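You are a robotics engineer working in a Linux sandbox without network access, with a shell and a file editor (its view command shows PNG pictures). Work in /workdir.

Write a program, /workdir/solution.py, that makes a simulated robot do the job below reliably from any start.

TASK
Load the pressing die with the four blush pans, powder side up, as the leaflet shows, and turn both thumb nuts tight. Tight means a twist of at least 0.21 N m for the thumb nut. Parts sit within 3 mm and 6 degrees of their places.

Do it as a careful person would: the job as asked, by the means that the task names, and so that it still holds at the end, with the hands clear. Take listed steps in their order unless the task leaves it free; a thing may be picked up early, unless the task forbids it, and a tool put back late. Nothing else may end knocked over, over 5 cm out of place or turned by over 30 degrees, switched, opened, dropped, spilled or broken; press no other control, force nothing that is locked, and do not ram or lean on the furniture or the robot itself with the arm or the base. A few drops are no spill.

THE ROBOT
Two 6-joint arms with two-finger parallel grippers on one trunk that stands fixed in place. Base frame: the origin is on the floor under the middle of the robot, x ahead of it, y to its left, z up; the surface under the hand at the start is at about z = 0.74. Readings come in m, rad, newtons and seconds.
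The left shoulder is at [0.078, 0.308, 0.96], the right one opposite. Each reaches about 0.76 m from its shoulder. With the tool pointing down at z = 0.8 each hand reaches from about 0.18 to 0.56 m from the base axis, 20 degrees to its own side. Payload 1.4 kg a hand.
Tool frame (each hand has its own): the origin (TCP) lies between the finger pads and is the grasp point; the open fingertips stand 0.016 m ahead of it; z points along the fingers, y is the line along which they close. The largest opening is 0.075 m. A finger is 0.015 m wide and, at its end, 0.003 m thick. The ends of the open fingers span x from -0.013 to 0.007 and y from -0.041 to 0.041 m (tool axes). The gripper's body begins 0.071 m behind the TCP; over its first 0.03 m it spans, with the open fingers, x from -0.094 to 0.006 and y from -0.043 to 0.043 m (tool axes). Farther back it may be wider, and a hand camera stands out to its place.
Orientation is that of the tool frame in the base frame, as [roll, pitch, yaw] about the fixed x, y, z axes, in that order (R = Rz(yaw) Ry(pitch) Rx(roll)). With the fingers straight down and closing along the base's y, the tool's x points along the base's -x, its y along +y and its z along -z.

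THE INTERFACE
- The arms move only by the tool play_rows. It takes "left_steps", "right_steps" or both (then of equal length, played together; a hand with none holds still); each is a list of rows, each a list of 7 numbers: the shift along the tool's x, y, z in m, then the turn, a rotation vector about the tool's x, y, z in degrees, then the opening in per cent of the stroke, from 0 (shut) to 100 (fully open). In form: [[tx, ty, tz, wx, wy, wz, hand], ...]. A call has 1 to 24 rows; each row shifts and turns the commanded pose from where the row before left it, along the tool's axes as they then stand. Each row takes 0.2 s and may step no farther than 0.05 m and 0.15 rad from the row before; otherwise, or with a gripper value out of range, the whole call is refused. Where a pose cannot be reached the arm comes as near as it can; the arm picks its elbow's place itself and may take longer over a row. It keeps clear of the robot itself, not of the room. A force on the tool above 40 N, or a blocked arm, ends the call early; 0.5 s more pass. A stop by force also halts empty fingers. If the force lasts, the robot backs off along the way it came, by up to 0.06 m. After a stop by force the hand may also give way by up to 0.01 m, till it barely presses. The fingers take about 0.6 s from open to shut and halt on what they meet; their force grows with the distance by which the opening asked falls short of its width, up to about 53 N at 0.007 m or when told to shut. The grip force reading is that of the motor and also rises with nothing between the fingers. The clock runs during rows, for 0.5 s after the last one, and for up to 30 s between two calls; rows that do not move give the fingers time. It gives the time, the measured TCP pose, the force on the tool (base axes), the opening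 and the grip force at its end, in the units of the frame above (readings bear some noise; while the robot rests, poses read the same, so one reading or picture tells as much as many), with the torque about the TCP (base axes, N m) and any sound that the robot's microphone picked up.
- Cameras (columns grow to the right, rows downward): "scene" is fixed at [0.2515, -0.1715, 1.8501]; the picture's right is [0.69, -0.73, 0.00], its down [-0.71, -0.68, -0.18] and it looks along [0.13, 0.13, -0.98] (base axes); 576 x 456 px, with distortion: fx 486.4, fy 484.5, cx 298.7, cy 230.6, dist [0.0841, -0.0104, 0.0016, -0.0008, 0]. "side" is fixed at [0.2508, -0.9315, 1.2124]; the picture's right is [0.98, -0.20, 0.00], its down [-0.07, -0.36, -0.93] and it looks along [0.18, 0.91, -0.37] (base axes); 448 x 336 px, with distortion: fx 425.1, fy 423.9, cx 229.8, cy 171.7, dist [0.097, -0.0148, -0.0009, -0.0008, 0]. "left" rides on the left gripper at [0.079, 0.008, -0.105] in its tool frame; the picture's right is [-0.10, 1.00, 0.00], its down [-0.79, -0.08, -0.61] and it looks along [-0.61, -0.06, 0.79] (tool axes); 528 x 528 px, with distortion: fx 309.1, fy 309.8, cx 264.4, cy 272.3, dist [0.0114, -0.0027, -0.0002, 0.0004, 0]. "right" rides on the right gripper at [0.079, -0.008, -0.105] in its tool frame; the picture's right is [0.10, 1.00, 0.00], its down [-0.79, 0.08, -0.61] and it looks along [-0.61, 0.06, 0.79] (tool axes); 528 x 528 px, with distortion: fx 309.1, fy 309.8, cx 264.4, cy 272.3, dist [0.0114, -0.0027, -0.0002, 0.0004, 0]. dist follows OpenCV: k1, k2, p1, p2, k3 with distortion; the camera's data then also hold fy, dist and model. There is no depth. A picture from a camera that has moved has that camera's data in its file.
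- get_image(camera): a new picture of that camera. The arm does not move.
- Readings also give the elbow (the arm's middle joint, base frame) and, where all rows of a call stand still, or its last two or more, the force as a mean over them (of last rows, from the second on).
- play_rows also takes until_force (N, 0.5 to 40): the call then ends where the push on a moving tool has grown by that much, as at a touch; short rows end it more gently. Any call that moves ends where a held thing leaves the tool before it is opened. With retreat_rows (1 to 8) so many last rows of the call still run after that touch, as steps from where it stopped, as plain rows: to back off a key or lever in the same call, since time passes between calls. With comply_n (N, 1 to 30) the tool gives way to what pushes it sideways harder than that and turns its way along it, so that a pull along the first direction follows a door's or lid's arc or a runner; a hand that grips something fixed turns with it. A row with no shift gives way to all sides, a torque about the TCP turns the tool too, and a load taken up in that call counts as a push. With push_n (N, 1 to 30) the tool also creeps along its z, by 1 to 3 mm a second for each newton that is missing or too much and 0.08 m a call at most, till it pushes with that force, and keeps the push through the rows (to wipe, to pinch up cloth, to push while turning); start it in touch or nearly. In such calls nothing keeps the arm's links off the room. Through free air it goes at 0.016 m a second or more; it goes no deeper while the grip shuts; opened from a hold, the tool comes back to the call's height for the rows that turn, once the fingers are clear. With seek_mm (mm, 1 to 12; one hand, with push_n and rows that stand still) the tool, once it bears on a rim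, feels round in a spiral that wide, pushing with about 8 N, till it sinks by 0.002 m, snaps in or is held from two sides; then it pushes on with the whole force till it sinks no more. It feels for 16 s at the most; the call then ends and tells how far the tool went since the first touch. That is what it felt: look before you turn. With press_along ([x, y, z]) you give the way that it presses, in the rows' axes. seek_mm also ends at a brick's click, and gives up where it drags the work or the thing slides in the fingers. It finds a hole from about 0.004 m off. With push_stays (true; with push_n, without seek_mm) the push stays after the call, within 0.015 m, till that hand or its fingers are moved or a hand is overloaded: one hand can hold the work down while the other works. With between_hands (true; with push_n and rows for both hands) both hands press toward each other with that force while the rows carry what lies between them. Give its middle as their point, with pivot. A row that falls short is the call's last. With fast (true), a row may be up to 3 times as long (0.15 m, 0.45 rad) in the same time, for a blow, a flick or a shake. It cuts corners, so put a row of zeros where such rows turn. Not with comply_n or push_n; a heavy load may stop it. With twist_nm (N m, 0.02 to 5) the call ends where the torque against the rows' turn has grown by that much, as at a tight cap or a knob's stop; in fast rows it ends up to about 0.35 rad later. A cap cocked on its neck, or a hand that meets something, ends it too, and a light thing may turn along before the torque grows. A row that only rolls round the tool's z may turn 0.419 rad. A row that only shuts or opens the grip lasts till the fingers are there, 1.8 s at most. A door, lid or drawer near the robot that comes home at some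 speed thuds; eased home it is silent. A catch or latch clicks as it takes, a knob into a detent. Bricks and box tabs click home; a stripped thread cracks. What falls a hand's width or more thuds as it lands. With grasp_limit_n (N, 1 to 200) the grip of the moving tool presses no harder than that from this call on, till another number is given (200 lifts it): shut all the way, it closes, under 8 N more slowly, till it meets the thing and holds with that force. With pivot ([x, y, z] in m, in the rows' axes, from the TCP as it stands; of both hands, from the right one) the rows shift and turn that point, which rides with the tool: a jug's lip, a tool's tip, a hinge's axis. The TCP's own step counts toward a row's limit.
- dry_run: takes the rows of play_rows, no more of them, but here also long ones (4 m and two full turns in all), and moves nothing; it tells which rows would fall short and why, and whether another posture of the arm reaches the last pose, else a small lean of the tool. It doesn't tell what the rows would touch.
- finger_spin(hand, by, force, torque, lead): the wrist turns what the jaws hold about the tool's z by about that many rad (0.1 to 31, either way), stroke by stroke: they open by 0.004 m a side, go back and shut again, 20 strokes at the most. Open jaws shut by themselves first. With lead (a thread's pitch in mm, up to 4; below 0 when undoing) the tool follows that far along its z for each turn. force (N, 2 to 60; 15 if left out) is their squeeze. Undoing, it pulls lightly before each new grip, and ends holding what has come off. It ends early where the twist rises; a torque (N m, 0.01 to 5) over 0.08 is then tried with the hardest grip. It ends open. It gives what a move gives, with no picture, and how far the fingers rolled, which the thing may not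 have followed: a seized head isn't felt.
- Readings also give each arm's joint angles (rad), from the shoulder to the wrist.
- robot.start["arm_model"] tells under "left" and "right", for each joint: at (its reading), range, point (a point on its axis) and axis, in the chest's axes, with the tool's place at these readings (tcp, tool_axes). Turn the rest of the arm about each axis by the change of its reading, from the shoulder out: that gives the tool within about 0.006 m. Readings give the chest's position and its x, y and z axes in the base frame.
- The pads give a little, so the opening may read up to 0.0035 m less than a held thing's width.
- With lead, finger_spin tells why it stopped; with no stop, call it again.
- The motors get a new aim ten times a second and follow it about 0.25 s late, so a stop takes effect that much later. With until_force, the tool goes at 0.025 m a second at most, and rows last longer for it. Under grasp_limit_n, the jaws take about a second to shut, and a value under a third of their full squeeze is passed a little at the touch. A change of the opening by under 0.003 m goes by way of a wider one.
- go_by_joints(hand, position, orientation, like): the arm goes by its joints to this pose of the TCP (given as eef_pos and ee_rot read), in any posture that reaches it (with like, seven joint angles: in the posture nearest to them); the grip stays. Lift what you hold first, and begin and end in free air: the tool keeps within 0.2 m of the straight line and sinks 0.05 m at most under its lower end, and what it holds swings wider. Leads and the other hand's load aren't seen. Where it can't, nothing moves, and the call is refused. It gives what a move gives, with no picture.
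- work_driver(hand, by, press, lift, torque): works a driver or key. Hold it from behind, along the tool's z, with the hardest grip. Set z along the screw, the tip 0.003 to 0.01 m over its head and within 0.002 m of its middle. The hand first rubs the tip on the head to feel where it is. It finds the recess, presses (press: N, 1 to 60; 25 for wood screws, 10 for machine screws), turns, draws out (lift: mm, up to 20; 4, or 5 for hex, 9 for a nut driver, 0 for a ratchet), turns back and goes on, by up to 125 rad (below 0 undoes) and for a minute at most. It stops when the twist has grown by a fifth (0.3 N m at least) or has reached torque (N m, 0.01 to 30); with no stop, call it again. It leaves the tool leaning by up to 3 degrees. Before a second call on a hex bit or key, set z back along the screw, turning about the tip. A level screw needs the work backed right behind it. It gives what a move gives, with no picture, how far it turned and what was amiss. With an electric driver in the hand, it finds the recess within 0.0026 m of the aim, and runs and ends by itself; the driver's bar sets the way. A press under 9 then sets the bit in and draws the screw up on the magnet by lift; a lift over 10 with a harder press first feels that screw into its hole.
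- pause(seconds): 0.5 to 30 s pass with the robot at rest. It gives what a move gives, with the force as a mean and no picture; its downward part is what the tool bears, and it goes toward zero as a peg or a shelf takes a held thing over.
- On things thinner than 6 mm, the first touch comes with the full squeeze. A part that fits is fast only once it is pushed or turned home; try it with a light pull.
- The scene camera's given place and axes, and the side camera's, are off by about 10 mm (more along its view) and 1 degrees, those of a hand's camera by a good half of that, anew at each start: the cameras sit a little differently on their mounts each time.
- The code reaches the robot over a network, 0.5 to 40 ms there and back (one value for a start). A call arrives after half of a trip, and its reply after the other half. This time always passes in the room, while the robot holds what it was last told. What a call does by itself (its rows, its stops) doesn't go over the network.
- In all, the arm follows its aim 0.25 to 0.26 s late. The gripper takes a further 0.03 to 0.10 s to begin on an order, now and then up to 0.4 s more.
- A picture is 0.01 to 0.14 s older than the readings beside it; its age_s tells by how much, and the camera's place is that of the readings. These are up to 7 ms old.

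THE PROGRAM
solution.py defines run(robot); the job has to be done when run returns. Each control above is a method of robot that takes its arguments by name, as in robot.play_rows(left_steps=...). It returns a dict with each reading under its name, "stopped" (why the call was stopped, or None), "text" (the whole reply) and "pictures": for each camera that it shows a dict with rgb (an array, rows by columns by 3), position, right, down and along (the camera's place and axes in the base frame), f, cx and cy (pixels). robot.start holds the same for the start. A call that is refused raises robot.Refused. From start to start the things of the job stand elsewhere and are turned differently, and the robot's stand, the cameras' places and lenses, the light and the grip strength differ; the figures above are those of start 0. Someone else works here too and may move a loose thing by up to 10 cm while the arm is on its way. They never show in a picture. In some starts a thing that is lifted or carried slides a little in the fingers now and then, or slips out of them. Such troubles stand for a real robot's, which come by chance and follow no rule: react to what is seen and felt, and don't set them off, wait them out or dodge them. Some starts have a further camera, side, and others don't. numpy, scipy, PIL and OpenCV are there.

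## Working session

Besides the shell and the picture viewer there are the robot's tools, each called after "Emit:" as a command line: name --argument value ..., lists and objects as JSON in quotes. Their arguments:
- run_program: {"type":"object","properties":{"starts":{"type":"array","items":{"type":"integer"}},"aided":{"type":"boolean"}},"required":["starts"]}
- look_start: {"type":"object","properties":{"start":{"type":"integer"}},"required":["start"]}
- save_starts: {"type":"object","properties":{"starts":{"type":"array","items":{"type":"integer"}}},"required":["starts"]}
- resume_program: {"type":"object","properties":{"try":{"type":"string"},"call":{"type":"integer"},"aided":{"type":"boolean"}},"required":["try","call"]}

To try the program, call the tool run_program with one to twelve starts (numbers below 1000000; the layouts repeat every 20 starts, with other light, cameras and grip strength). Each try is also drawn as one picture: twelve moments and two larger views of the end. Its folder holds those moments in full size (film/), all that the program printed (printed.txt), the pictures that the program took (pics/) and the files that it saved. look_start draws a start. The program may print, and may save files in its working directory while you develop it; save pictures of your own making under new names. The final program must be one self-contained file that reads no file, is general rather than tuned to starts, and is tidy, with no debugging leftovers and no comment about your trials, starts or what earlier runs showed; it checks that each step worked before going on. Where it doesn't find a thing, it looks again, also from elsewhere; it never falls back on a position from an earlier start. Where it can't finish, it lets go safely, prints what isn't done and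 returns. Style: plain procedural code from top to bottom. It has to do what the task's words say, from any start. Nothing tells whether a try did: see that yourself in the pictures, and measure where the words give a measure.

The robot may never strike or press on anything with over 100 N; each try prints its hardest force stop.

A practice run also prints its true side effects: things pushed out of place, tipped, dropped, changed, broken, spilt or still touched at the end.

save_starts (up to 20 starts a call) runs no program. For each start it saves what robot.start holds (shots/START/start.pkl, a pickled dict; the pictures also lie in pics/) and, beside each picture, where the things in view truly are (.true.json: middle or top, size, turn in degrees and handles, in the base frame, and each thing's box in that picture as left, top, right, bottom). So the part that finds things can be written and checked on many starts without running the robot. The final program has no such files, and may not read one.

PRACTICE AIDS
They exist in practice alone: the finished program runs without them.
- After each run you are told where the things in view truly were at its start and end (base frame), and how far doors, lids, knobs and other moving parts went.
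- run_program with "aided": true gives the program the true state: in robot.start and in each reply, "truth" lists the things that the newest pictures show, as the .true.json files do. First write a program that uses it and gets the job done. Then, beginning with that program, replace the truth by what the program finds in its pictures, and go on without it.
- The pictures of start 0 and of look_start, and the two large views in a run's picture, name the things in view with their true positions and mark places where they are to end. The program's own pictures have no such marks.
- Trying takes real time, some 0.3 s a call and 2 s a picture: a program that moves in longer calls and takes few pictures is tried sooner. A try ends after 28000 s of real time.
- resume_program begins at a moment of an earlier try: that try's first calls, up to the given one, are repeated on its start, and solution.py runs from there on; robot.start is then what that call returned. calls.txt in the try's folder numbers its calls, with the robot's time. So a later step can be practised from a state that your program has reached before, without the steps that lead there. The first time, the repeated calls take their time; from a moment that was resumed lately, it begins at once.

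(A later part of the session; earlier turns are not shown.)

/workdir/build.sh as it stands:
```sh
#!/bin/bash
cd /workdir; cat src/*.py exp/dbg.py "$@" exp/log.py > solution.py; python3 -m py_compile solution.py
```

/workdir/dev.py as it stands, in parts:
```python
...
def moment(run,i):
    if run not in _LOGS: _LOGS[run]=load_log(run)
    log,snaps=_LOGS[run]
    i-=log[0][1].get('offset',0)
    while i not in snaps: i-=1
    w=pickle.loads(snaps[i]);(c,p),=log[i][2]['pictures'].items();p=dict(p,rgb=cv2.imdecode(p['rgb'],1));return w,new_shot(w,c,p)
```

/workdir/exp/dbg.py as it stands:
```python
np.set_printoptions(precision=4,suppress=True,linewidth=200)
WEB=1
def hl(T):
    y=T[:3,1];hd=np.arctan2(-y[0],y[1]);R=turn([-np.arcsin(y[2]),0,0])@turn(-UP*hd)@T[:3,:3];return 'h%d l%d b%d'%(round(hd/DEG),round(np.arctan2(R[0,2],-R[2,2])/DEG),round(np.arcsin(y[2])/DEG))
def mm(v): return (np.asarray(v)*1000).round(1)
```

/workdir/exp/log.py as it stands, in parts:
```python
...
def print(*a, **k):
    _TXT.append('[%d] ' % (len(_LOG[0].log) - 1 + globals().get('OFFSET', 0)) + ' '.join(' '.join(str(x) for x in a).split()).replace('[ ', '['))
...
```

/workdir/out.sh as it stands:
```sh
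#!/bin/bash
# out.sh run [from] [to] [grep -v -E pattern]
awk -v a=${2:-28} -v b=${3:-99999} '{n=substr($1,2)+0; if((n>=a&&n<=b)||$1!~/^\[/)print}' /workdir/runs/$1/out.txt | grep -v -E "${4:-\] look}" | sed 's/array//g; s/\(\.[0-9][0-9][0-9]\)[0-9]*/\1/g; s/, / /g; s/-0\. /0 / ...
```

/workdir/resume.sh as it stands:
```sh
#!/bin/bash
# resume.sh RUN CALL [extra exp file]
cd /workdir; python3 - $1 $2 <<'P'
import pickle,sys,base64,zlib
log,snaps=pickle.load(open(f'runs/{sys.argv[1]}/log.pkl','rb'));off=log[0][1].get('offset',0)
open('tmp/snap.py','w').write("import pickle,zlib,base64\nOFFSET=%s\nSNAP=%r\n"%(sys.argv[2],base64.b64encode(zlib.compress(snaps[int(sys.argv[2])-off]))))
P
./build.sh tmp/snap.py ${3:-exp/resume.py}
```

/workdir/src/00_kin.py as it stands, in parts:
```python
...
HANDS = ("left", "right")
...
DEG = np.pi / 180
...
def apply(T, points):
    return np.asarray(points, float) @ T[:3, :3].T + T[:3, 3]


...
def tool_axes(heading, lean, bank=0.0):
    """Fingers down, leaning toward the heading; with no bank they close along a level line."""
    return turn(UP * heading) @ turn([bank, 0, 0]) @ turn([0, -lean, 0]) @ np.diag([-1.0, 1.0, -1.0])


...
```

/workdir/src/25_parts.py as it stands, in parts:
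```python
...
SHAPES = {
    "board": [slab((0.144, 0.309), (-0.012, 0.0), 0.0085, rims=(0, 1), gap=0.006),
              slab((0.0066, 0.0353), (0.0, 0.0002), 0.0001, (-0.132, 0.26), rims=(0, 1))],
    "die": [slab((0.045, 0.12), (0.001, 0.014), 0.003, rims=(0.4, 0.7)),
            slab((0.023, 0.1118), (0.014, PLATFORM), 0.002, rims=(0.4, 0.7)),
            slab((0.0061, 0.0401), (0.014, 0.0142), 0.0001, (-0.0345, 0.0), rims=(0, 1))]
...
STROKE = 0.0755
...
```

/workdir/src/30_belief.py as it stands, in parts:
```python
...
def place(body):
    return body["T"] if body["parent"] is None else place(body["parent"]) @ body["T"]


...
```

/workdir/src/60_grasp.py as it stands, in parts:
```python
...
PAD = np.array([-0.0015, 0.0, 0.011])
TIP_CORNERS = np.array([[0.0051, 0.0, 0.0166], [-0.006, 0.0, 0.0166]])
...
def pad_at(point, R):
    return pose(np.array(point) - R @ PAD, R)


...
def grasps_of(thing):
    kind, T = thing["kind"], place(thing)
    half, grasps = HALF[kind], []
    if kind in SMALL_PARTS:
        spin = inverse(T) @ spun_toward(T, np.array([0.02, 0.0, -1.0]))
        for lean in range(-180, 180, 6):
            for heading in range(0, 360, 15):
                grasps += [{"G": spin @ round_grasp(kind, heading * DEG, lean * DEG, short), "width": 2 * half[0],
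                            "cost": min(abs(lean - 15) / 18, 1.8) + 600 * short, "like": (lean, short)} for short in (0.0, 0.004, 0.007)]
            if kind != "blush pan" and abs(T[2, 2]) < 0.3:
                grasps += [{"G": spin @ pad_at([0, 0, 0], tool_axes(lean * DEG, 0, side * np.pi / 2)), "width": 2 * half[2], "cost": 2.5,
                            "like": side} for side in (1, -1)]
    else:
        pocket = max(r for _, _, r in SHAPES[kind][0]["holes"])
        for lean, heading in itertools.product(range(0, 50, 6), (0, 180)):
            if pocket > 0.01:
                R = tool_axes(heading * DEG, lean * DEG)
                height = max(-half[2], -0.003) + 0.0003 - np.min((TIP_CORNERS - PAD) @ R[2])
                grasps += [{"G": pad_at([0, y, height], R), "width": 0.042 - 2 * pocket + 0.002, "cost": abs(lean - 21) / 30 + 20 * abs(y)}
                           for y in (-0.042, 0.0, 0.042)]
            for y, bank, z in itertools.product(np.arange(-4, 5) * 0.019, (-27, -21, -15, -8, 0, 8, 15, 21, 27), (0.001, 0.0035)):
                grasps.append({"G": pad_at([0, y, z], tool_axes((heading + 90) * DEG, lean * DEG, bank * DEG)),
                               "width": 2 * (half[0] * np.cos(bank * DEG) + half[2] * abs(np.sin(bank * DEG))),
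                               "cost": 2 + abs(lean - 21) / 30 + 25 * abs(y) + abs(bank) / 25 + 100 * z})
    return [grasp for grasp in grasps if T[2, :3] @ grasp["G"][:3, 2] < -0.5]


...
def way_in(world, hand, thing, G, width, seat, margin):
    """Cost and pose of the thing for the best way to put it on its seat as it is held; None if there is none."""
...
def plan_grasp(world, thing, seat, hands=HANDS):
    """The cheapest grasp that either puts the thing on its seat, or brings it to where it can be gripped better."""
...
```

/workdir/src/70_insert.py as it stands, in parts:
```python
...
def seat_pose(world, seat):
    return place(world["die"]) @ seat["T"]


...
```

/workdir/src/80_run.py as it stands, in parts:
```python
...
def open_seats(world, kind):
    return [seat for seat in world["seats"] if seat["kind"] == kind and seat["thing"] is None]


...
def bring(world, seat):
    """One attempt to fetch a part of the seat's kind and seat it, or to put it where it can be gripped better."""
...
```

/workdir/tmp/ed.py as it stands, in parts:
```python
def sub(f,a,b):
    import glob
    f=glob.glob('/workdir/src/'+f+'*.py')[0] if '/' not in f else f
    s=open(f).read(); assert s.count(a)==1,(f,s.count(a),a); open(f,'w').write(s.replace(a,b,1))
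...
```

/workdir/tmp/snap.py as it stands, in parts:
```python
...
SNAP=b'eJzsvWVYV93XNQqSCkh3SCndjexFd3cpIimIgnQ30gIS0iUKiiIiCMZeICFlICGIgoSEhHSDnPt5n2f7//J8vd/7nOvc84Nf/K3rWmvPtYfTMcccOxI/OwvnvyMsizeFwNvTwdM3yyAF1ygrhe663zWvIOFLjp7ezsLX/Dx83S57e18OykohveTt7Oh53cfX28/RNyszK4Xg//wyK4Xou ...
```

```bash
cd /workdir && cat src/00_kin.py src/30_belief.py
```

```text
import functools
import itertools

import cv2
import numpy as np
from scipy.linalg import block_diag
from scipy.spatial import cKDTree
from scipy.spatial.transform import Rotation

HANDS = ("left", "right")
SIDE = {"left": 1.0, "right": -1.0}
UP = np.array([0.0, 0.0, 1.0])
DEG = np.pi / 180


# ---------------------------------------------------------------- poses

def unit(v):
    v = np.asarray(v, float)
    return v / max(np.linalg.norm(v), 1e-12)


def turn(w):
    """Rotation matrix of a rotation vector."""
    return cv2.Rodrigues(np.asarray(w, float))[0]


def turn_vector(R):
    return Rotation.from_matrix(R).as_rotvec()


def pose(p=(0, 0, 0), R=None):
    T = np.eye(4)
    T[:3, 3] = p
    if R is not None:
        T[:3, :3] = R
    return T


def inverse(T):
    return pose(-T[:3, :3].T @ T[:3, 3], T[:3, :3].T)


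def apply(T, points):
    return np.asarray(points, float) @ T[:3, :3].T + T[:3, 3]


def shifted(T, d):
    return pose(T[:3, 3] + d, T[:3, :3])


def blend(A, B, s):
    w = turn_vector(B[:3, :3] @ A[:3, :3].T)
    return pose(A[:3, 3] + s * (B[:3, 3] - A[:3, 3]), turn(s * w) @ A[:3, :3])


def apart(A, B):
    """Distance and angle between two poses."""
    return np.linalg.norm(A[:3, 3] - B[:3, 3]), np.linalg.norm(turn_vector(A[:3, :3].T @ B[:3, :3]))


def wrap(a):
    return (a + np.pi) % (2 * np.pi) - np.pi


def tool_axes(heading, lean, bank=0.0):
    """Fingers down, leaning toward the heading; with no bank they close along a level line."""
    return turn(UP * heading) @ turn([bank, 0, 0]) @ turn([0, -lean, 0]) @ np.diag([-1.0, 1.0, -1.0])


# ---------------------------------------------------------------- arm model

UPPER_ARM, FOREARM, WRIST_LINK, SHOULDER_OUT, ELBOW_ZERO = 0.264, 0.2522, 0.074, 0.02, 0.2402
WRIST_TO_TCP = np.array([0.044, 0.0, 0.1663])
JOINT_LOW = np.array([-2.58, -1.535, 0.035, -1.535, 0.035, -2.059])
JOINT_HIGH = np.array([3.01, 2.059, 3.054, 1.535, 3.106, 2.059])


def arm_root(hand):
    return np.array([0.06, 0.3 * SIDE[hand], 0.96])


def forward(hand, q):
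    """Tool pose, and a point and the axis of each joint."""
    s = SIDE[hand]
    out = np.array([np.cos(q[0]), -s * np.sin(q[0]), 0.0])
    n = np.array([-out[1], out[0], 0.0])
    a, b, c = q[1], q[1] + q[2] - ELBOW_ZERO, q[1] + q[2] + q[3]
    shoulder = arm_root(hand) + SHOULDER_OUT * out
    elbow = shoulder + UPPER_ARM * (np.sin(a) * out + np.cos(a) * UP)
    knuckle = elbow + FOREARM * (np.sin(b) * out + np.cos(b) * UP)
    d = np.sin(c) * out + np.cos(c) * UP
    e = np.sin(c) * UP - np.cos(c) * out
    wrist = knuckle + WRIST_LINK * d
    swing, roll = s * (q[4] - np.pi / 2), -s * q[5]
    z = np.cos(swing) * d + np.sin(swing) * n
    y = np.cos(swing) * n - np.sin(swing) * d
    R = np.column_stack([np.sin(roll) * y - np.cos(roll) * e, np.cos(roll) * y + np.sin(roll) * e, z])
    points = np.array([arm_root(hand), shoulder, elbow, knuckle, wrist, wrist])
    return pose(wrist + R @ WRIST_TO_TCP, R), points, np.array([-s * UP, n, n, n, s * e, -s * z])


def jacobian(hand, q):
    T, points, axes = forward(hand, q)
    return np.vstack([np.cross(axes, T[:3, 3] - points).T, axes.T])


def joints_for(hand, T):
    """Joint angles for a tool pose, and the length that the arm has to spare."""
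    s = SIDE[hand]
    x, z = T[:3, 0], T[:3, 2]
    wrist = T[:3, 3] - T[:3, :3] @ WRIST_TO_TCP - arm_root(hand)
    azimuth = np.arctan2(wrist[1], wrist[0])
    out = np.array([np.cos(azimuth), np.sin(azimuth), 0.0])
    n = np.array([-out[1], out[0], 0.0])
    c = np.pi - np.arctan2(z @ out, -z[2])
    d = np.sin(c) * out + np.cos(c) * UP
    e = np.sin(c) * UP - np.cos(c) * out
    r, h = wrist @ out - SHOULDER_OUT - WRIST_LINK * np.sin(c), wrist[2] - WRIST_LINK * np.cos(c)
    span = np.hypot(r, h)
    bend = np.arccos(np.clip((span ** 2 - UPPER_ARM ** 2 - FOREARM ** 2) / (2 * UPPER_ARM * FOREARM), -1, 1))
    a = np.arctan2(r, h) - np.arctan2(FOREARM * np.sin(bend), UPPER_ARM + FOREARM * np.cos(bend))
    swing = np.arcsin(np.clip(z @ n, -1, 1))
    y = np.cos(swing) * n - np.sin(swing) * d
    roll = np.arctan2(x @ y, -x @ e)
    q = [-s * azimuth, a, bend + ELBOW_ZERO, c - a - bend - ELBOW_ZERO, np.pi / 2 + s * swing, -s * roll]
    return np.array(q), UPPER_ARM + FOREARM - span


def reachable(hand, T, spare=0.006, margin=0.05):
    q, left_over = joints_for(hand, T)
    return left_over >= spare and bool(np.all(q > JOINT_LOW + margin) and np.all(q < JOINT_HIGH - margin))

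# ---------------------------------------------------------------- where things are
# One Kalman filter holds the errors of both arms, the mounts of the cameras and the pose of every part.
# A body is a dict; its pose "T" is given in its parent (a hand, the die), or in the base frame.

EYE = {"left": ([0.0793, 0.008, -0.1048], [-0.4962, -0.5479, 1.6013]), "right": ([0.0793, -0.008, -0.1048], [-0.5331, -0.4841, 1.4153])}
LINK_MASSES = np.array([1.2, 0.85, 0.46, 0.36, 0.7])
# An arm's errors: joint offsets, joint give per N m, shift and turn of its root, and a slow drift of the tool.
ARM_ERRORS = np.array([0] * 6 + [0, 0.6, 1.2, 4.5, 15, 15] + [0, 0, 0, 0, -17, 0] + [0] * 6) / 1000
ARM_SPREAD = np.array([15, 15, 15, 65, 20, 45] + [0.01, 0.5, 0.8, 3, 8, 8] + [20, 5, 5, 7, 8, 7] + [0.8] * 3 + [2.5] * 3) / 1000


def twisted(t):
    return pose(t[:3], turn(t[3:]))


def twist_of(T):
    return np.concatenate([T[:3, 3], turn_vector(T[:3, :3])])


def adjoint(T):
    A = np.zeros((6, 6))
    A[:3, :3] = A[3:, 3:] = T[:3, :3]
    A[:3, 3:] = np.cross(T[:3, 3], T[:3, :3].T).T
    return A


def gravity_torques(hand, q):
    T, points, axes = forward(hand, q)
    middles = np.vstack([(points[1:4] + points[2:5]) / 2, points[4], apply(T, [-0.04, 0, -0.1])])
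    carried = (np.arange(1, 6) >= np.arange(6)[:, None]) * LINK_MASSES
    lever = carried @ middles - carried.sum(1)[:, None] * points
    return 9.81 * (lever[:, 0] * axes[:, 1] - lever[:, 1] * axes[:, 0])


def root_error(arm):
    root = pose(arm_root(arm["hand"]))
    return root @ twisted(arm["errors"][12:18]) @ inverse(root)


def true_links(arm, q):
    """True tool pose, joint points and joint axes at these joint readings."""
    e, B = arm["errors"], root_error(arm)
    T, points, axes = forward(arm["hand"], q + e[:6] + e[6:12] * gravity_torques(arm["hand"], q))
    return B @ T @ twisted(e[18:]), apply(B, points), axes @ B[:3, :3].T


def readings_for(arm, T):
    """Joint readings that truly put the tool at T, and how far within the arm's range they lie (m; below zero, out of it)."""
    hand, e = arm["hand"], arm["errors"]
    q, spare = joints_for(hand, inverse(root_error(arm)) @ T @ inverse(twisted(e[18:])))
    q = q - e[:6]
    q = q - e[6:12] * gravity_torques(hand, q)
    read_spare = (UPPER_ARM + FOREARM) * (1 - np.cos(max(q[2] - ELBOW_ZERO, 0) / 2))
    return q, min(spare - 0.003, read_spare - 0.006, 0.2 * (np.minimum(q - JOINT_LOW, JOINT_HIGH - q).min() - 0.04))


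def place(body):
    return body["T"] if body["parent"] is None else place(body["parent"]) @ body["T"]


def add_body(world, kind, T, spread, parent=None):
    n = len(world["P"])
    body = {"kind": kind, "T": T, "parent": parent, "slot": slice(n, n + len(spread)), "known": False}
    world["P"] = block_diag(world["P"], np.diag(np.square(spread)))
    world["bodies"].append(body)
    return body


def new_world(robot):
    start = robot.start
    world = {"robot": robot, "P": np.zeros((0, 0)), "bodies": [], "cameras": {}, "grey": {}, "random": np.random.default_rng(0),
             "failed grasps": [], "working": None}
    for hand in HANDS:
        arm = world[hand] = add_body(world, "arm", None, ARM_SPREAD)
        arm.update(hand=hand, errors=ARM_ERRORS.copy(), q=joints_for(hand, read_pose(start, hand))[0], aim=read_pose(start, hand),
                   opening=100.0, load=None)
        world["cameras"][hand] = add_body(world, "camera", pose(EYE[hand][0], turn(EYE[hand][1])), [0.005, 0.005, 0.009] + [0.025] * 3, arm)
    world["cameras"]["scene"] = add_body(world, "camera", stated_pose(start["pictures"]["scene"]), [0.012, 0.012, 0.025] + [0.018] * 3)
    take_readings(world, start)
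    for hand in HANDS:
        G = (adjoint(inverse(world[hand]["T"])) @ sensitivity(world, world[hand]))[:3]
        absorb(world, G, np.zeros((3, 3)), np.eye(3) / 0.007 ** 2, np.zeros(3))
    kinds = ["board", "die", *PLATES, "tray"] + [kind for kind, count in SMALL_PARTS.items() for _ in range(count)]
    world["things"] = [add_body(world, kind, pose(), [1.0] * 6) for kind in kinds]
    world.update({thing["kind"]: thing for thing in world["things"] if thing["kind"] not in SMALL_PARTS})
    return world


def read_pose(reply, hand):
    return pose(reply[hand + "_eef_pos"], Rotation.from_euler("xyz", reply[hand + "_ee_rot"]).as_matrix())


def take_readings(world, reply):
    """Follow the arms; the farther one has moved, the less is known of its drift."""
    world["reply"], P = reply, world["P"]
    for hand in HANDS:
        arm = world[hand]
        q = joints_for(hand, read_pose(reply, hand))[0]
        kept = np.exp(-np.linalg.norm(q - arm["q"]) / 0.8)
        drift = slice(arm["slot"].stop - 6, arm["slot"].stop)
        P[drift] *= kept
        P[:, drift] *= kept
        P[drift, drift] += (1 - kept ** 2) * np.diag(ARM_SPREAD[18:] ** 2)
        arm["errors"][18:] *= kept
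        arm.update(q=q, read=read_pose(reply, hand), gap=reply[hand + "_finger_gap"], T=true_links(arm, q)[0],
                   force=np.array(reply.get(hand + "_mean force", reply[hand + "_wrist_force"])))


def sensitivity(world, body):
    """How the body moves in the base frame with each number of the filter."""
    J = np.zeros((6, len(world["P"]))) if body["parent"] is None else sensitivity(world, body["parent"])
    if body["kind"] == "arm":
        T, points, axes = true_links(body, body["q"])
        joints = np.vstack([np.cross(points, axes).T, axes.T])
        J[:, body["slot"]] = np.hstack([joints, joints * gravity_torques(body["hand"], body["q"]),
                                        adjoint(pose(arm_root(body["hand"]))), adjoint(T)])
    else:
        J[:, body["slot"]] = adjoint(place(body))
    return J


def relative_sensitivity(world, bodies, viewer):
    J = sensitivity(world, viewer)
    return np.vstack([adjoint(inverse(place(body))) @ (sensitivity(world, body) - J) for body in bodies])


def nudge(world, change):
    for body in world["bodies"]:
        if body["kind"] == "arm":
            body["errors"] = body["errors"] + change[body["slot"]]
            body["T"] = true_links(body, body["q"])[0]
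        else:
            body["T"] = body["T"] @ twisted(change[body["slot"]])


def absorb(world, G, floor, H, pull):
    """Kalman update with a measurement of G x that has the information H and a systematic error of covariance floor."""
    PG = world["P"] @ G.T
    gain = PG @ np.linalg.inv(np.eye(len(G)) + H @ (G @ PG + floor))
    nudge(world, gain @ pull)
    P = world["P"] - gain @ H @ PG.T
    world["P"] = (P + P.T) / 2


def set_body(world, body, T, spread, parent=None, seen_from=None):
    """Start a body afresh at T; when a camera has seen it there, it shares that camera's error."""
    body.update(T=T if parent is None else inverse(place(parent)) @ T, parent=parent, known=True)
    rows = np.zeros((6, len(world["P"])))
    if seen_from is not None:
        rows = adjoint(inverse(T)) @ (sensitivity(world, seen_from) - (0 if parent is None else sensitivity(world, parent)))
    replace_rows(world, body, rows)
    loosen(world, body, spread)


def replace_rows(world, body, rows):
    F = np.eye(len(world["P"]))
    F[body["slot"]] = rows
    world["P"] = F @ world["P"] @ F.T


def attach(world, body, parent):
    """From now on the body moves with this parent (None: with nothing)."""
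    T, J = place(body), sensitivity(world, body)
    body.update(T=T if parent is None else inverse(place(parent)) @ T, parent=parent)
    replace_rows(world, body, adjoint(inverse(T)) @ (J - (0 if parent is None else sensitivity(world, parent))))


def loosen(world, body, spread):
    """The body may have moved by about so much, along and about its own axes."""
    last = slice(body["slot"].stop - 6, body["slot"].stop)
    world["P"][last, last] += np.diag(np.square(spread))


def pin(world, body, T, spread, to=None):
    """Take in that the body lies at T, within so much along and about its own axes."""
    G = relative_sensitivity(world, [body], to or world["board"])
    H = np.diag(1 / np.square(spread))
    absorb(world, G, np.zeros((6, 6)), H, H @ twist_of(inverse(place(body)) @ T))


def lying_about(world, without=()):
    """The known things that no hand holds."""
    return [thing for thing in world["things"] if thing["known"] and not any(thing is other for other in without)
            and not any(thing is world[hand]["load"] for hand in HANDS)]


def ground_height(world, xy, without=()):
    """Height of what lies level beneath these points, the posts aside."""
    z = np.full(xy.shape[:-1], TABLE)
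    for thing in lying_about(world, without):
        T = place(thing)
        if thing["kind"] not in SMALL_PARTS and thing["kind"] != "tray":
            local = (xy - T[:2, 3]) @ T[:2, :2]
            if np.all(np.abs(local) < HALF[thing["kind"]][:2], axis=-1).any():
                for solid in SHAPES[thing["kind"]][:2]:
                    z = np.where(outside_flat(solid, local, False) < 0, np.maximum(z, T[2, 3] + solid["z"][1]), z)
    return z


def at_rest(world, thing, T):
    """The pose lowered or raised till the thing rests on what is beneath it."""
    points = apply(T, SURFACE[thing["kind"]])
    return shifted(T, UP * np.max(ground_height(world, points[:, :2], [thing]) - points[:, 2]))
```

```bash
cd /workdir && cat tmp/ed.py && cat src/40_edges.py && python3 - <<'P'
exec(open('tmp/ed.py').read())
sub('60',"height = max(-half[2], -0.003) + 0.0003 - np.min((TIP_CORNERS - PAD) @ R[2])","height = half[2] - 0.0057 - np.min((TIP_CORNERS - PAD) @ R[2])")
P
cat > exp/r_guide.py <<'P'
def run(robot):
    w=pickle.loads(zlib.decompress(base64.b64decode(SNAP)));w['robot']=robot;_W.append(w)
    for h in HANDS: w[h]['opening']=0. if w[h]['load'] is not None else min(100,100*w[h]['gap']/STROKE)
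    bring(w,open_seats(w,'guide plate')[0])
P
./resume.sh 019_start44 161 exp/r_guide.py
```

```text
def sub(f,a,b):
    import glob
    f=glob.glob('/workdir/src/'+f+'*.py')[0] if '/' not in f else f
    s=open(f).read(); assert s.count(a)==1,(f,s.count(a),a); open(f,'w').write(s.replace(a,b,1))
def func(f,name,text):
    import glob,re
    f=glob.glob('/workdir/src/'+f+'*.py')[0]
    s=open(f).read(); m=re.search(r'^def '+name+r'\(.*?(?=^\S|\Z)',s,re.S|re.M)
    m=re.search(r'^def '+name+r'\([^\n]*\n(?:(?:[ \t][^\n]*)?\n)*',s,re.M); assert m,name
    open(f,'w').write(s[:m.start()]+(text.strip('\n')+'\n\n\n' if text.strip() else '')+s[m.end():])
# ---------------------------------------------------------------- fitting the parts' edges to a picture

def arm_blocks(arm, q, gap):
    """An arm as convex blocks in the base frame: fingers, housing, then links."""
    T, points, _ = true_links(arm, q)
    blocks = [apply(T, block) for block in finger_blocks(gap) + housing_blocks(gap)]
    for a, b in zip(points[1:4], points[2:5]):
        along = unit(b - a)
        across = unit(np.cross(points[3] - points[0], UP))
        frame = pose(a, np.column_stack([across, np.cross(along, across), along]))
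        blocks.append(apply(frame, corners((-0.045, 0.045), (-0.042, 0.042), (-0.035, np.linalg.norm(b - a) + 0.035))))
    return blocks


def new_shot(world, name, picture):
    shot = {"name": name, "camera": world["cameras"][name], "rgb": np.asarray(picture["rgb"], np.float32), "lens": lens_of(picture)}
    mask_robot(world, shot)
    return shot


def mask_robot(world, shot):
    """Note for each pixel how near the robot itself is, where it shows."""
    to_camera = inverse(place(shot["camera"]))
    depth = np.full(shot["rgb"].shape[:2], 9.0, np.float32)
    patches = []
    for hand in HANDS:
        blocks = arm_blocks(world[hand], world[hand]["q"], world[hand]["gap"])
        for block in blocks[:-5] if hand == shot["name"] else blocks:
            points = skin(apply(to_camera, block), 0.02)
            points = points[points[:, 2] > 0.01]
            if len(points) > 2:
                patches.append((points[:, 2].min(), cv2.convexHull(np.round(project(shot["lens"], points)).astype(np.int32))))
    for near, hull in sorted(patches, key=lambda patch: -patch[0]):
        cv2.fillConvexPoly(depth, hull, float(near))
    shot.update(robot=cv2.erode(depth, np.ones((7, 7))), maps={})


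def in_sight(world, shot, points, without=()):
    """Which points of the base frame the picture shows."""
    C = place(shot["camera"])
    local = apply(inverse(C), points)
    pixels = project(shot["lens"], local).astype(int)
    seen = (local[:, 2] > 0.03) & (pixels > 3).all(1) & (pixels < np.array(shot["robot"].shape[::-1]) - 4).all(1)
    seen[seen] = shot["robot"][pixels[seen, 1], pixels[seen, 0]] > local[seen, 2] + 0.01
    starts = points + 0.003 * (C[:3, 3] - points) / np.linalg.norm(local, axis=1)[:, None]
    for other in world["things"]:
        if other["known"] and not any(other is body for body in without) and seen.any():
            back = inverse(place(other))
            for solid in SHAPES[other["kind"]]:
                if solid["z"][1] - solid["z"][0] > 0.001:
                    grow = -0.001 if other["kind"] == "board" else 0.0005
                    seen[seen] = ~hidden_by(solid, apply(back, starts[seen]), apply(back, C[:3, 3]), grow)
    return seen


def own_edges(shot, kind, T):
    rows, seen = edges_of(SHAPES[kind], apply(inverse(T), place(shot["camera"])[:3, 3]))
    return rows[seen]


def visible_edges(world, shot, body, T):
    if body["kind"] == "arm":
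        return finger_edges(body["gap"])
    rows = own_edges(shot, body["kind"], T)
    return rows[in_sight(world, shot, apply(T, rows[:, :3]), [body])]


def edge_pixels(lens, M, rows):
    """Pixel, direction, normal and length in the picture of each edge sample."""
    pixels = project(lens, apply(M, rows[:, :3]))
    along = 10 * (project(lens, apply(M, rows[:, :3] + 0.1 * rows[:, 3:6])) - pixels)
    length = np.linalg.norm(along, axis=1) + 1e-9
    along /= length[:, None]
    return pixels, along, along[:, ::-1] * [1, -1], length


def pixel_rates(lens, M, points):
    """How the pixels of a body's points move with its twist."""
    local = apply(M, points)
    D = np.stack([project(lens, local + 1e-5 * axis) - project(lens, local) for axis in M[:3, :3].T], -1) / 1e-5
    return np.concatenate([D, np.cross(points[:, None], D)], -1)


def edges_across(rgb, pixels, along, normal, reach):
    """Offsets and strengths of the colour steps on each sample's normal."""
    steps = np.arange(-reach - 1.5, reach + 1.51, 0.5)
    line = pixels[:, None] + steps[None, :, None] * normal[:, None]
    colours = sum(sample(rgb, line + k * along[:, None]) for k in (-1.2, 0, 1.2)) / 3
    slope = np.linalg.norm(colours[:, 4:] - colours[:, :-4] + colours[:, 3:-1] - colours[:, 1:-3], axis=2) / 2
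    before, here, after = slope[:, :-2], slope[:, 1:-1], slope[:, 2:]
    peak = (here > before) & (here >= after) & (here > 6) & (here > 0.25 * here.max(1, keepdims=True))
    return steps[3:-3] + peak * 0.25 * (before - after) / np.minimum(before - 2 * here + after, -1e-6), peak * here


def fit_edges(shot, items, prior, reaches):
    """Fit bodies, given as (edge rows, pose), to the picture.

    Gives their twists, the information and the pull for the filter, and the share of each outline that was found."""
    to_camera, twists = inverse(place(shot["camera"])), np.zeros((len(items), 6))
    for reach in reaches:
        found = []
        for (rows, T), twist in zip(items, twists):
            M = to_camera @ T @ twisted(twist)
            pixels, along, normal, length = edge_pixels(shot["lens"], M, rows)
            offsets, strengths = edges_across(shot["rgb"], pixels, along, normal, reach)
            rates = np.einsum("mi,mij->mj", normal, pixel_rates(shot["lens"], M, rows[:, :3]))
            found.append((rates, offsets + (rates @ twist)[:, None], strengths, rows[:, 6] * np.minimum(length / 2, 2)))
        for slack in np.geomspace(reach / 2, max(reach / 6, 0.6), 5):
            blocks, pulls, shares = [], [], []
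            for (rates, offsets, strengths, weights), twist in zip(found, twists):
                misses = offsets - (rates @ twist)[:, None]
                best = np.arange(len(rates)), np.argmax(np.sqrt(strengths) / (1 + (misses / slack / 2) ** 2), 1)
                clear = strengths[best] ** 2 / (strengths[best] ** 2 + 15 ** 2)
                w = weights * clear / (1 + (misses[best] / slack) ** 2) ** 2
                blocks.append(rates.T @ (rates * w[:, None]))
                pulls.append(rates.T @ (w * offsets[best]))
                shares.append(np.average((np.abs(misses[best]) < 0.9) & (clear > 0), weights=weights))
            H, pull = block_diag(*blocks), np.concatenate(pulls)
            twists = (prior @ np.linalg.solve(np.eye(len(H)) + H @ prior, pull)).reshape(-1, 6)
    return twists, H, pull, np.array(shares)


def error_floor(shot, body):
    """The error that one picture of a body has, however many edges it shows."""
    to_eye = apply(inverse(place(body)), place(shot["camera"])[:3, 3])
    size = 0.03 if body["kind"] == "arm" else min(HALF[body["kind"]].max(), 0.08)
    across = (0.5 if body["kind"] == "board" else 0.15) * np.linalg.norm(to_eye) / shot["lens"][0]
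    depth = max(across / size, 0.02 * (body["kind"] in SMALL_PARTS)) * to_eye
    return block_diag(across ** 2 * np.eye(3) + np.outer(depth, depth), (across / size) ** 2 * np.eye(3))


def misfit(world, shot, thing, T, spread):
    """By how many pixels a thing's outline lies off the pose T, and the share of it that was found."""
    rows = visible_edges(world, shot, thing, T)
    if len(rows) < 14:
        return 0.0, 0.0
    twists, _, _, shares = fit_edges(shot, [(rows, T)], np.diag(np.square(spread)), (5, 3, 2.5))
    M = inverse(place(shot["camera"])) @ T
    view = unit(inverse(M)[:3, 3])
    twists[0, :3] -= np.clip(twists[0, :3] @ view, -0.004, 0.004) * view
    pixels, _, normal, _ = edge_pixels(shot["lens"], M, rows)
    moved = np.sum(normal * (project(shot["lens"], apply(M @ twisted(twists[0]), rows[:, :3])) - pixels), 1)
    return np.percentile(np.abs(moved), 90), shares[0]


def measure(world, shot, bodies, reaches=(4, 2.5), enough=0.5, overall=0.0):
    """Update the filter from those bodies whose outline is found to a large enough share, if that of all together is too."""
    items = [(visible_edges(world, shot, body, place(body)), place(body)) for body in bodies]
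    for body in bodies:  #dbg
        body["match"] = None  #dbg
    keep = [k for k, (rows, _) in enumerate(items) if len(rows) >= 14]
    while keep:
        G = relative_sensitivity(world, [bodies[k] for k in keep], shot["camera"])
        floor = block_diag(*[error_floor(shot, bodies[k]) for k in keep])
        _, H, pull, shares = fit_edges(shot, [items[k] for k in keep], G @ world["P"] @ G.T + floor, reaches)
        for k, share in zip(keep, shares):  #dbg
            bodies[k]["match"] = share  #dbg
        if np.average(shares, weights=[len(items[k][0]) for k in keep]) < overall:
            break
        if shares.min() >= enough:
            absorb(world, G, floor, H, pull)
            return True
        keep = [k for k, share in zip(keep, shares) if share >= enough]
    return False
```

Emit:
resume_program --try "019_start44" --call 161

```text
start 44: the program ran to its end; ended at 268 s after 13 calls; force stops 0; side effects: none; picture: runs/020_start44/film.png
truly, at the start (base frame, m): nest plate middle [0.55, 0.202, 0.763], turned 0.0 degrees; guide plate middle [0.55, 0.118, 0.767], turned 0.0 degrees; pressure bar middle [0.65, -0.06, 0.766], turned -90.0 degrees; blush pan middle [0.438, -0.064, 0.757], turned -33.0 degrees; brass punch middle [0.409, -0.317, 0.765], turned 105.0 degrees; blush pan middle [0.496, -0.39, 0.745], turned 17.0 degrees; brass punch middle [0.621, -0.246, 0.765], turned 130.0 degrees; blush pan middle [0.664, -0.336, 0.757], turned -101.0 degrees; brass punch middle [0.576, -0.39, 0.753], turned 30.0 degrees; blush pan middle [0.339, -0.175, 0.745], turned -112.0 degrees; brass punch middle [0.675, -0.4, 0.753], turned 103.0 degrees; thrust collar middle [0.288, 0.078, 0.745], turned -150.0 degrees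; thrust collar middle [0.534, -0.306, 0.757], turned -16.0 degrees; thumb nut middle [0.387, -0.246, 0.748], turned 36.0 degrees; thumb nut middle [0.35, -0.05, 0.748], turned -177.0 degrees; black sock tray middle [0.485, -0.525, 0.757], turned -90.0 degrees
truly, at the end (base frame, m): nest plate middle [0.545, -0.06, 0.777], turned 90.0 degrees; guide plate middle [0.547, 0.12, 0.767], turned 0.0 degrees; pressure bar middle [0.65, -0.06, 0.766], turned -90.0 degrees; blush pan middle [0.546, 0.003, 0.779], turned 10.0 degrees; brass punch middle [0.409, -0.317, 0.765], turned 105.0 degrees; blush pan middle [0.545, -0.123, 0.779], turned 147.0 degrees; brass punch middle [0.621, -0.246, 0.765], turned 130.0 degrees; blush pan middle [0.545, -0.082, 0.779], turned -69.0 degrees; brass punch middle [0.576, -0.39, 0.753], turned 30.0 degrees; blush pan middle [0.545, -0.039, 0.779], turned -111.0 degrees; brass punch middle [0.675, -0.4, 0.753], turned 103.0 degrees; thrust collar middle [0.288, 0.078, 0.745], turned -150.0 degrees; thrust collar middle [0.534, -0.306, 0.757], turned -16.0 degrees; thumb nut middle [0.387, -0.246, 0.748], turned 36.0 degrees; thumb nut middle [0.35, -0.05, 0.748], turned -177.0 degrees; die base middle [0.545, -0.06, 0.797], turned -90.0 degrees
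[174] The guide plate slipped from the fingers. cpu 3
```

```bash
cd /workdir && ./out.sh 020_start44 100 400; cat show.py; cat runs/020_start44/calls.txt | tail -8 | cut -c1-200; python3 - <<'P'
import pickle
log,snaps=pickle.load(open('runs/020_start44/log.pkl','rb'))
for n,k,r in log[-4:]:
    print(n,{a:b for a,b in k.items() if 'steps' not in a},r['left_finger_gap'],r['left_eef_pos'],r['left_wrist_force'],r['stopped'])
P
python3 show.py 019_start44 z 169 187 196
```

```text
[161] pick guide plate left [.551 .113 .767] h-90 l42 b0 cost 2.0
[172] gripped gap 7.0 of 9.5 off [.3 -.2 -.6] [-1.02 .06 -.03] 50.0
[174] stopped stopped in row 4 left hand: the held thing left the tool; the commanded pose is now the measured o
[174] The guide plate slipped from the fingers.
# show.py run mode idx... ; mode: f full, t top half, c centre crop x2, z centre x4; add r for raw
exec(open('/workdir/dev.py').read())
run,mode=sys.argv[1:3];ims=[]
for a in sys.argv[3:]:
    i,*at=map(int,a.split(','));w,sh=moment(run,i);sc=4 if 'z' in mode else 2 if 'c' in mode else 1
    im=overlay(w,sh,sc,mask=False) if 'r' not in mode else cv2.resize(sh['rgb'].astype('u1'),None,fx=sc,fy=sc,interpolation=cv2.INTER_CUBIC)
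    if sc>1:
        u,v=np.array(at)*sc if at else (project(sh['lens'],apply(inverse(sh['camera']['T']),[.005,0,.018]))*sc).astype(int);im=im[max(v-180,0):v+180,max(u-220,0):u+220]
    elif 't' in mode and sh['name']!='scene': im=im[:350]
    if sh['name']!='scene': im=im[::-1,::-1]
    im=np.ascontiguousarray(im);cv2.putText(im,str(i),(3,14),0,.5,(0,255,255));ims.append(im)
save('a',grid(ims,min(3,len(ims))))
167 259.9 s get_image
168 261.2 s play_rows
169 262.2 s play_rows
170 262.9 s play_rows
171 263.9 s play_rows
172 265.4 s play_rows
173 266.7 s play_rows
174 268.0 s play_rows
play_rows {} 0.022 [0.5528, 0.1141, 0.7848] [-0.4, 0.1, 0.0] None
play_rows {'grasp_limit_n': 200.0} 0.007 [0.5531, 0.1142, 0.7851] [-2.2, -0.3, 0.9] None
play_rows {} 0.0078 [0.5509, 0.1147, 0.7932] [1.7, -0.3, -0.2] None
play_rows {} 0.0 [0.553, 0.1203, 0.8092] [0.0, 0.6, 0.4] stopped in row 4 (left hand): the held thing left the tool; the commanded pose is now the measured one
```

View /workdir/tmp/a.png

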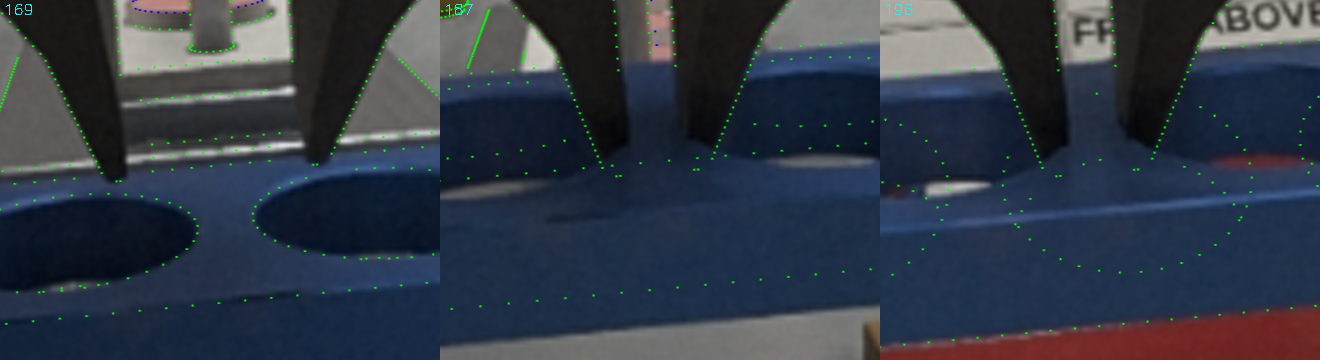

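```bash
cd /workdir && python3 - <<'P'
exec(open('tmp/ed.py').read())
sub('60','''        pocket = max(r for _, _, r in SHAPES[kind][0]["holes"])
        for lean, heading in itertools.product(range(0, 50, 6), (0, 180)):
            if pocket > 0.01:
                R = tool_axes(heading * DEG, lean * DEG)
                height = half[2] - 0.0057 - np.min((TIP_CORNERS - PAD) @ R[2])
                grasps += [{"G": pad_at([0, y, height], R), "width": 0.042 - 2 * pocket + 0.002, "cost": abs(lean - 21) / 30 + 20 * abs(y)}
                           for y in (-0.042, 0.0, 0.042)]
''','''        for lean, heading in itertools.product(range(-24, 50, 6), (0, 180)):
            if kind == "nest plate" and lean >= 0:
                R = tool_axes(heading * DEG, lean * DEG)
                height = 0.0003 - half[2] - np.min((TIP_CORNERS - PAD) @ R[2])
                grasps += [{"G": pad_at([0, y, height], R), "width": 0.0114, "cost": abs(lean - 21) / 30 + 20 * abs(y)} for y in (-0.042, 0.0, 0.042)]
''')
P
cat > tmp/t_g.py <<'P'
exec(open('/workdir/dev.py').read())
import time
for run,i in (('019_start44',161),('019_start41',154),('019_start49',152)):
    w,sh=moment(run,i);t=time.time()
    th=w['guide plate'];seat=seat_pose(w,open_seats(w,'guide plate')[0])
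    g=plan_grasp(w,th,seat);way=way_in(w,g['hand'],th,g['G'],g['width'],seat,0.0005)
    print(run,g['hand'],hl(place(th)@g['G']),apply(g['G'],PAD),g['cost'],None if way is None else (way[0],hl(way[1]@g['G'])),time.time()-t)
P
./build.sh; OMP_NUM_THREADS=1 python3 tmp/t_g.py; ./resume.sh 019_start41 154 exp/r_guide.py
```

```text
019_start44 left h0 l42 b8 [0.    0.    0.001] 5.3263309337786175 (np.float64(1.8281671992627144), 'h-90 l42 b8') 24.88185143470764
019_start41 left h0 l24 b8 [0.    0.    0.001] 4.415921465603777 (np.float64(1.4980073928786153), 'h-90 l24 b8') 10.811020374298096
019_start49 left h0 l24 b0 [0.    0.    0.001] 3.5935421374475225 (np.float64(1.3003425387315706), 'h-90 l24 b0') 3.671602487564087
```

Emit:
resume_program --try "019_start41" --call 154

```text
start 41: the program ran to its end; ended at 570 s after 204 calls; force stops 0; side effects: die nest is still touched; die guide is still touched; picture: runs/021_start41/film.png
truly, at the start (base frame, m): nest plate middle [0.55, 0.302, 0.763], turned 0.0 degrees; guide plate middle [0.55, 0.218, 0.767], turned 0.0 degrees; pressure bar middle [0.65, 0.04, 0.766], turned -90.0 degrees; blush pan middle [0.396, 0.011, 0.752], turned 12.0 degrees; brass punch middle [0.416, -0.295, 0.753], turned 62.0 degrees; blush pan middle [0.666, -0.154, 0.757], turned 170.0 degrees; brass punch middle [0.625, -0.289, 0.753], turned -168.0 degrees; blush pan middle [0.456, 0.015, 0.757], turned -24.0 degrees; brass punch middle [0.685, -0.289, 0.753], turned -129.0 degrees; blush pan middle [0.544, -0.214, 0.757], turned -136.0 degrees; brass punch middle [0.616, -0.228, 0.765], turned -96.0 degrees; thrust collar middle [0.407, 0.06, 0.757], turned 118.0 degrees; thrust collar middle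 [0.364, -0.166, 0.745], turned -79.0 degrees; thumb nut middle [0.377, -0.049, 0.748], turned -154.0 degrees; thumb nut middle [0.394, -0.238, 0.751], turned -108.0 degrees; pink face cloth middle [0.256, -0.665, 0.761], its own corners [[0.233, -0.576, 0.743], [0.288, -0.669, 0.743], [0.258, -0.773, 0.743], [0.162, -0.622, 0.743]], 33% lying open
truly, at the end (base frame, m): nest plate middle [0.546, 0.039, 0.777], turned 90.0 degrees; guide plate middle [0.545, 0.04, 0.793], turned -90.0 degrees; pressure bar middle [0.65, 0.04, 0.766], turned -90.0 degrees; blush pan middle [0.545, 0.061, 0.779], turned 30.0 degrees; brass punch middle [0.416, -0.295, 0.753], turned 62.0 degrees; blush pan middle [0.546, 0.019, 0.779], turned -170.0 degrees; brass punch middle [0.625, -0.289, 0.753], turned -168.0 degrees; blush pan middle [0.545, 0.103, 0.779], turned 50.0 degrees; brass punch middle [0.685, -0.289, 0.753], turned -129.0 degrees; blush pan middle [0.545, -0.024, 0.779], turned 176.0 degrees; brass punch middle [0.616, -0.228, 0.765], turned -96.0 degrees; thrust collar middle [0.407, 0.06, 0.757], turned 118.0 degrees; thrust collar middle [0.364, -0.166, 0.745], turned -79.0 degrees; thumb nut middle [0.377, -0.049, 0.748], turned -154.0 degrees; thumb nut middle [0.394, -0.238, 0.751], turned -109.0 degrees; die base middle [0.545, 0.04, 0.797], turned -90.0 degrees
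[358] low 7 4 [0. -1.3 5.9] lag [-0.2 -1.5 2.9] [-3. 1. -0.] cpu 15
```

```bash
cd /workdir; ./out.sh 021_start41 100 215 '\] look'; python3 show.py 021_start41 f 170 176 190
```

```text
[154] pick guide plate left [.551 .214 .767] h0 l24 b8 cost 4.4
[163] gripped gap 50.6 of 51.5 off [-.8 .4 -1.5] [.33 .16 -.19] 49.7
[166] load off 2.5 share .74 .733 [-.6 0 -.2 3.1 -.4 3.4] gap 50.6
[169] load off .3 share .72 .723 [.1 0 -.1 3 -.1 -.5] gap 50.6
[171] load off .1 share .70 .699 [0 0 0 .6 .1 -.2] gap 50.6
[171] line [-.7 1.9 64.2]
[173] load off .1 share .70 .701 [0 0 0 .3 0 .2] gap 50.6
[173] line [.1 .3 66 ]
[174] low 0 0 [0 0 55.5] lag [.1 .1 -2.3] [1 -1 -2]
[175] low 0 0 [-.3 -.6 47.6] lag [-.2 -.5 -.9] [1 0 -2]
[176] low 0 0 [-.4 -.4 41.2] lag [-.3 -.4 .6] [0 0 -2]
[177] low 0 0 [.1 -.3 34.7] lag [.1 -.3 .5] [0 -1 -1]
[178] low 0 0 [-.1 -1 27.6] lag [-.1 -.9 -.1] [3 -1 -3]
[179] low 0 0 [-.2 -.9 21.3] lag [-.2 -.9 .6] [1 0 -2]
[180] low 0 0 [-.1 -.8 14.9] lag [-.1 -.8 .6] [1 0 -2]
[181] low 0 0 [-.5 -1.5 8.4] lag [-.5 -1.5 .6] [1 0 -1]
[183] load off .7 share .70 .679 [.1 0 0 -1.4 1.1 -.4] gap 50.6
[183] low 0 1 [.1 -1.4 6.1] lag [0 -.6 4 ] [-2 1 4]
[185] load off .3 share .68 .677 [0 0 0 -.1 .5 -.3] gap 50.6
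[185] low 0 2 [.1 -1.4 6.1] lag [.4 -.9 3.1] [-1 0 2]
[187] load off .3 share .67 .654 [0 0 0 -.5 .8 0 ] gap 50.6
[187] low 0 3 [0 -1.2 6.2] lag [-.4 -2.1 3 ] [-1 1 2]
[189] load off .1 share .68 .671 [0 0 0 -.2 .3 .1] gap 50.6
[189] low 0 4 [-.1 -.8 6.1] lag [-.4 -1.8 2.9] [-4 1 3]
[191] load off .5 share .68 .674 [-.1 0 0 1.3 -.6 .1] gap 50.6
[191] line [-1.1 -.3 60.8]
[193] load off .4 share .74 .706 [0 0 -.1 -.5 -.5 .9] gap 50.6
[193] line [-.7 -.4 66.1]
[194] low 1 0 [-.8 -.5 58.5] lag [-.7 -.4 .8] [-1 1 -2]
[196] load off .1 share .71 .690 [0 0 0 .3 -.5 -.3] gap 50.6
[196] low 1 1 [-.8 -.3 57.1] lag [-.8 -.6 2.3] [0 -1 -2]
[197] low 1 0 [0 -.7 54.7] lag [0 -.6 .6] [0 0 -3]
[198] low 1 0 [-.2 -.2 49.1] lag [-.1 -.2 1.4] [0 0 -2]
[199] low 1 0 [-.4 -.7 44 ] lag [-.3 -.7 1.9] [1 0 -2]
[201] load off .3 share .73 .715 [0 0 0 -1.2 -.2 -.1] gap 50.6
[201] low 1 1 [-.2 -1.3 39.4] lag [.3 -.2 2.2] [0 0 -1]
[202] low 1 0 [-.1 -.6 36.8] lag [-.1 -.6 .3] [0 0 -2]
[203] low 1 0 [-.5 -1.1 31.5] lag [-.5 -1.1 1.7] [1 0 -2]
[204] low 1 0 [-.5 -1.2 25 ] lag [-.5 -1.1 .6] [-1 0 -3]
[205] low 1 0 [-.4 -1.2 19.2] lag [-.4 -1.2 1.2] [-1 1 -2]
[206] low 1 0 [-.7 -1.8 13.1] lag [-.7 -1.8 .9] [-2 1 -3]
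[207] low 1 0 [-.4 -1 7 ] lag [-.4 -1 .9] [-2 1 -1]
[209] load off .5 share .72 .706 [.1 0 .1 -.8 .6 .2] gap 50.6
[209] low 1 1 [-.1 -1.3 6 ] lag [-.5 -1.3 5.4] [-2 2 4]
[211] load off .3 share .71 .692 [.1 0 0 .2 .4 -.1] gap 50.6
[211] low 1 2 [-.1 -.7 6.1] lag [-.4 -1.8 3.8] [-1 0 2]
[213] load off .1 share .66 .661 [0 0 0 .1 .1 -.1] gap 50.6
[213] low 1 3 [-.1 -.8 6.3] lag [-.1 -1.4 3.4] [-3 1 1]
[215] load off .1 share .69 .703 [0 0 0 -.4 -.1 .2] gap 50.6
[215] low 1 4 [-.1 -1.5 6.3] lag [-.3 -.9 2.7] [-3 3 1]
```

```bash
cd /workdir && grep -n "pick thumb" runs/019_start49/out.txt | cut -c1-100; n=$(grep -m1 "pick thumb" runs/019_start49/out.txt | sed 's/^\[\([0-9]*\).*/\1/'); ./out.sh 019_start49 $n 9999 '\] look|load off [01]|\] t ' | tr '\n' ';' | sed 's/\] nut/n/g'
```

```text
550:[526] pick thumb nut left [0.35 0.162 0.749] h-30 l18 b0 cost 1.3
606:[642] pick thumb nut left [0.344 0.102 0.749] h-45 l30 b0 cost 1.7
[526] seated? thrust collar .3 .86 1.12;[526] pick thumb nut left [.35 .162 .749] h-30 l18 b0 cost 1.3;[529] review thumb nut 1.58 [350.4 162.5 748.7] [0 0 1];[534] gripped gap 27.5 of 29.4 off [0 -.2 -.4] [.29 -.3 0 ] 53.2;[542] line [-.6 -.5 15 ];[543] low 0 0 [-.1 -.1 8.3] lag [-.1 -.2 2.1] [-3 -1 2];[545] low 0 1 [0 -.5 8.8] lag [0 -.1 2.5] [0 0 5];[550n .9 7.8;[550] straddle left h0 l12 b0 55.0 -84.999;[555n .8 8.3;[560n .82 7.9;[565n .84 7.5;[570n .79 7.0;[575n .82 6.5;[580n .81 6.1;[585n .82 5.6;[590n .8 5.1;[595n .79 4.6;[600n .8 4.2;[605n .78 3.8;[610n .82 3.3;[615n .85 2.9;[620n .81 2.4;[625n .82 1.9;[630n .81 1.4;[635n .78 .7;[640n .82 .4;[642] pick thumb nut left [.344 .102 .749] h-45 l30 b0 cost 1.7;[644] review thumb nut 1.46 [344.7 101.6 748.7] [0 0 1];[648] gripped gap 27.3 of 29.4 off [-.3 -.4 .4] [-.09 .19 .4 ] 53.7;[653] unplaced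 left False;[655] unplaced left True;[657] unplaced left False;[659] unplaced left True;[659] line [-2.1 1.4 12 ];[661] unplaced left False;[663] unplaced left True;[663] line [0 -.1 15.1];[665] unplaced left False;[667] unplaced left True;[667] low 0 1 [0 .2 9.9] lag [.1 .2 3.8] [0 0 5];[669] unplaced left False;[671] unplaced left True;[671] low 0 2 [1.9 -2 9.6] lag [1.8 -1.9 2.8] [-2 1 1];[673] unplaced left False;[675] unplaced left True;[675] line [.8 -.9 15.9];[677] unplaced left False;[679] unplaced left True;[679] line [-1.3 1.2 11.9];[681] unplaced left False;[683] unplaced left True;[683] line [-.3 -.3 14 ];[685] unplaced left False;[687] unplaced left True;[687] low 1 1 [.5 .4 10.2] lag [.5 .4 3.9] [1 -1 4];[689] unplaced left False;[691] unplaced left True;[691] low 1 2 [1.8 -1 9.8] lag [1.7 -.9 2.9] [-1 1 0];[693] unplaced left False;[695] unplaced left True;[695] line [1.9 -1.2 16.2];[697] unplaced left False;[699] line [-2.8 2.4 15.8];[701] unplaced left False;[703] unplaced left True;[703] line [3.2 0 15.8];[705] unplaced left False;[707] unplaced left True;[707] line [-2.9 1.5 11 ];[709] unplaced left False;[711] unplaced left True;[711] low 2 1 [-3.2 3.3 9.3] lag [-3.3 3.2 2.7] [-2 -1 11];[713] unplaced left False;[715] unplaced left True;[715] line [-2.1 2.1 11 ];[717] unplaced left False;[719] unplaced left True;[719] line [-1.9 1.9 11.7];[721] unplaced left False;[723] unplaced left True;[723] line [-1.1 1.4 12.3];[725] unplaced left False;[727] unplaced left True;[727] line [-1.5 .8 12.1];[729] unplaced left False;[731] unplaced left True;[731] low 3 1 [-1 1.2 10.1] lag [-1 1.2 3.8] [-1 0 6];[732] low 3 0 [.8 -.5 7.9] lag [.7 -.3 1 ] [-2 1 0];[734] unplaced left False;[736] unplaced left True;[736] low 3 1 [1.2 -.3 7.8] lag [1.1 -.2 2.2] [1 -1 4];[741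] unplaced left False;[743] unplaced left True;[744] unplaced left False;[746] unplaced left True;[746] no nut .846;[746] search thumb nut [.541 -.004 .752 ];[750] found thumb nut 1.01 [804 -65 749] [0 0 1];[751] Not done: 1 x thumb nut not in place; a thumb nut isn't tight;
```

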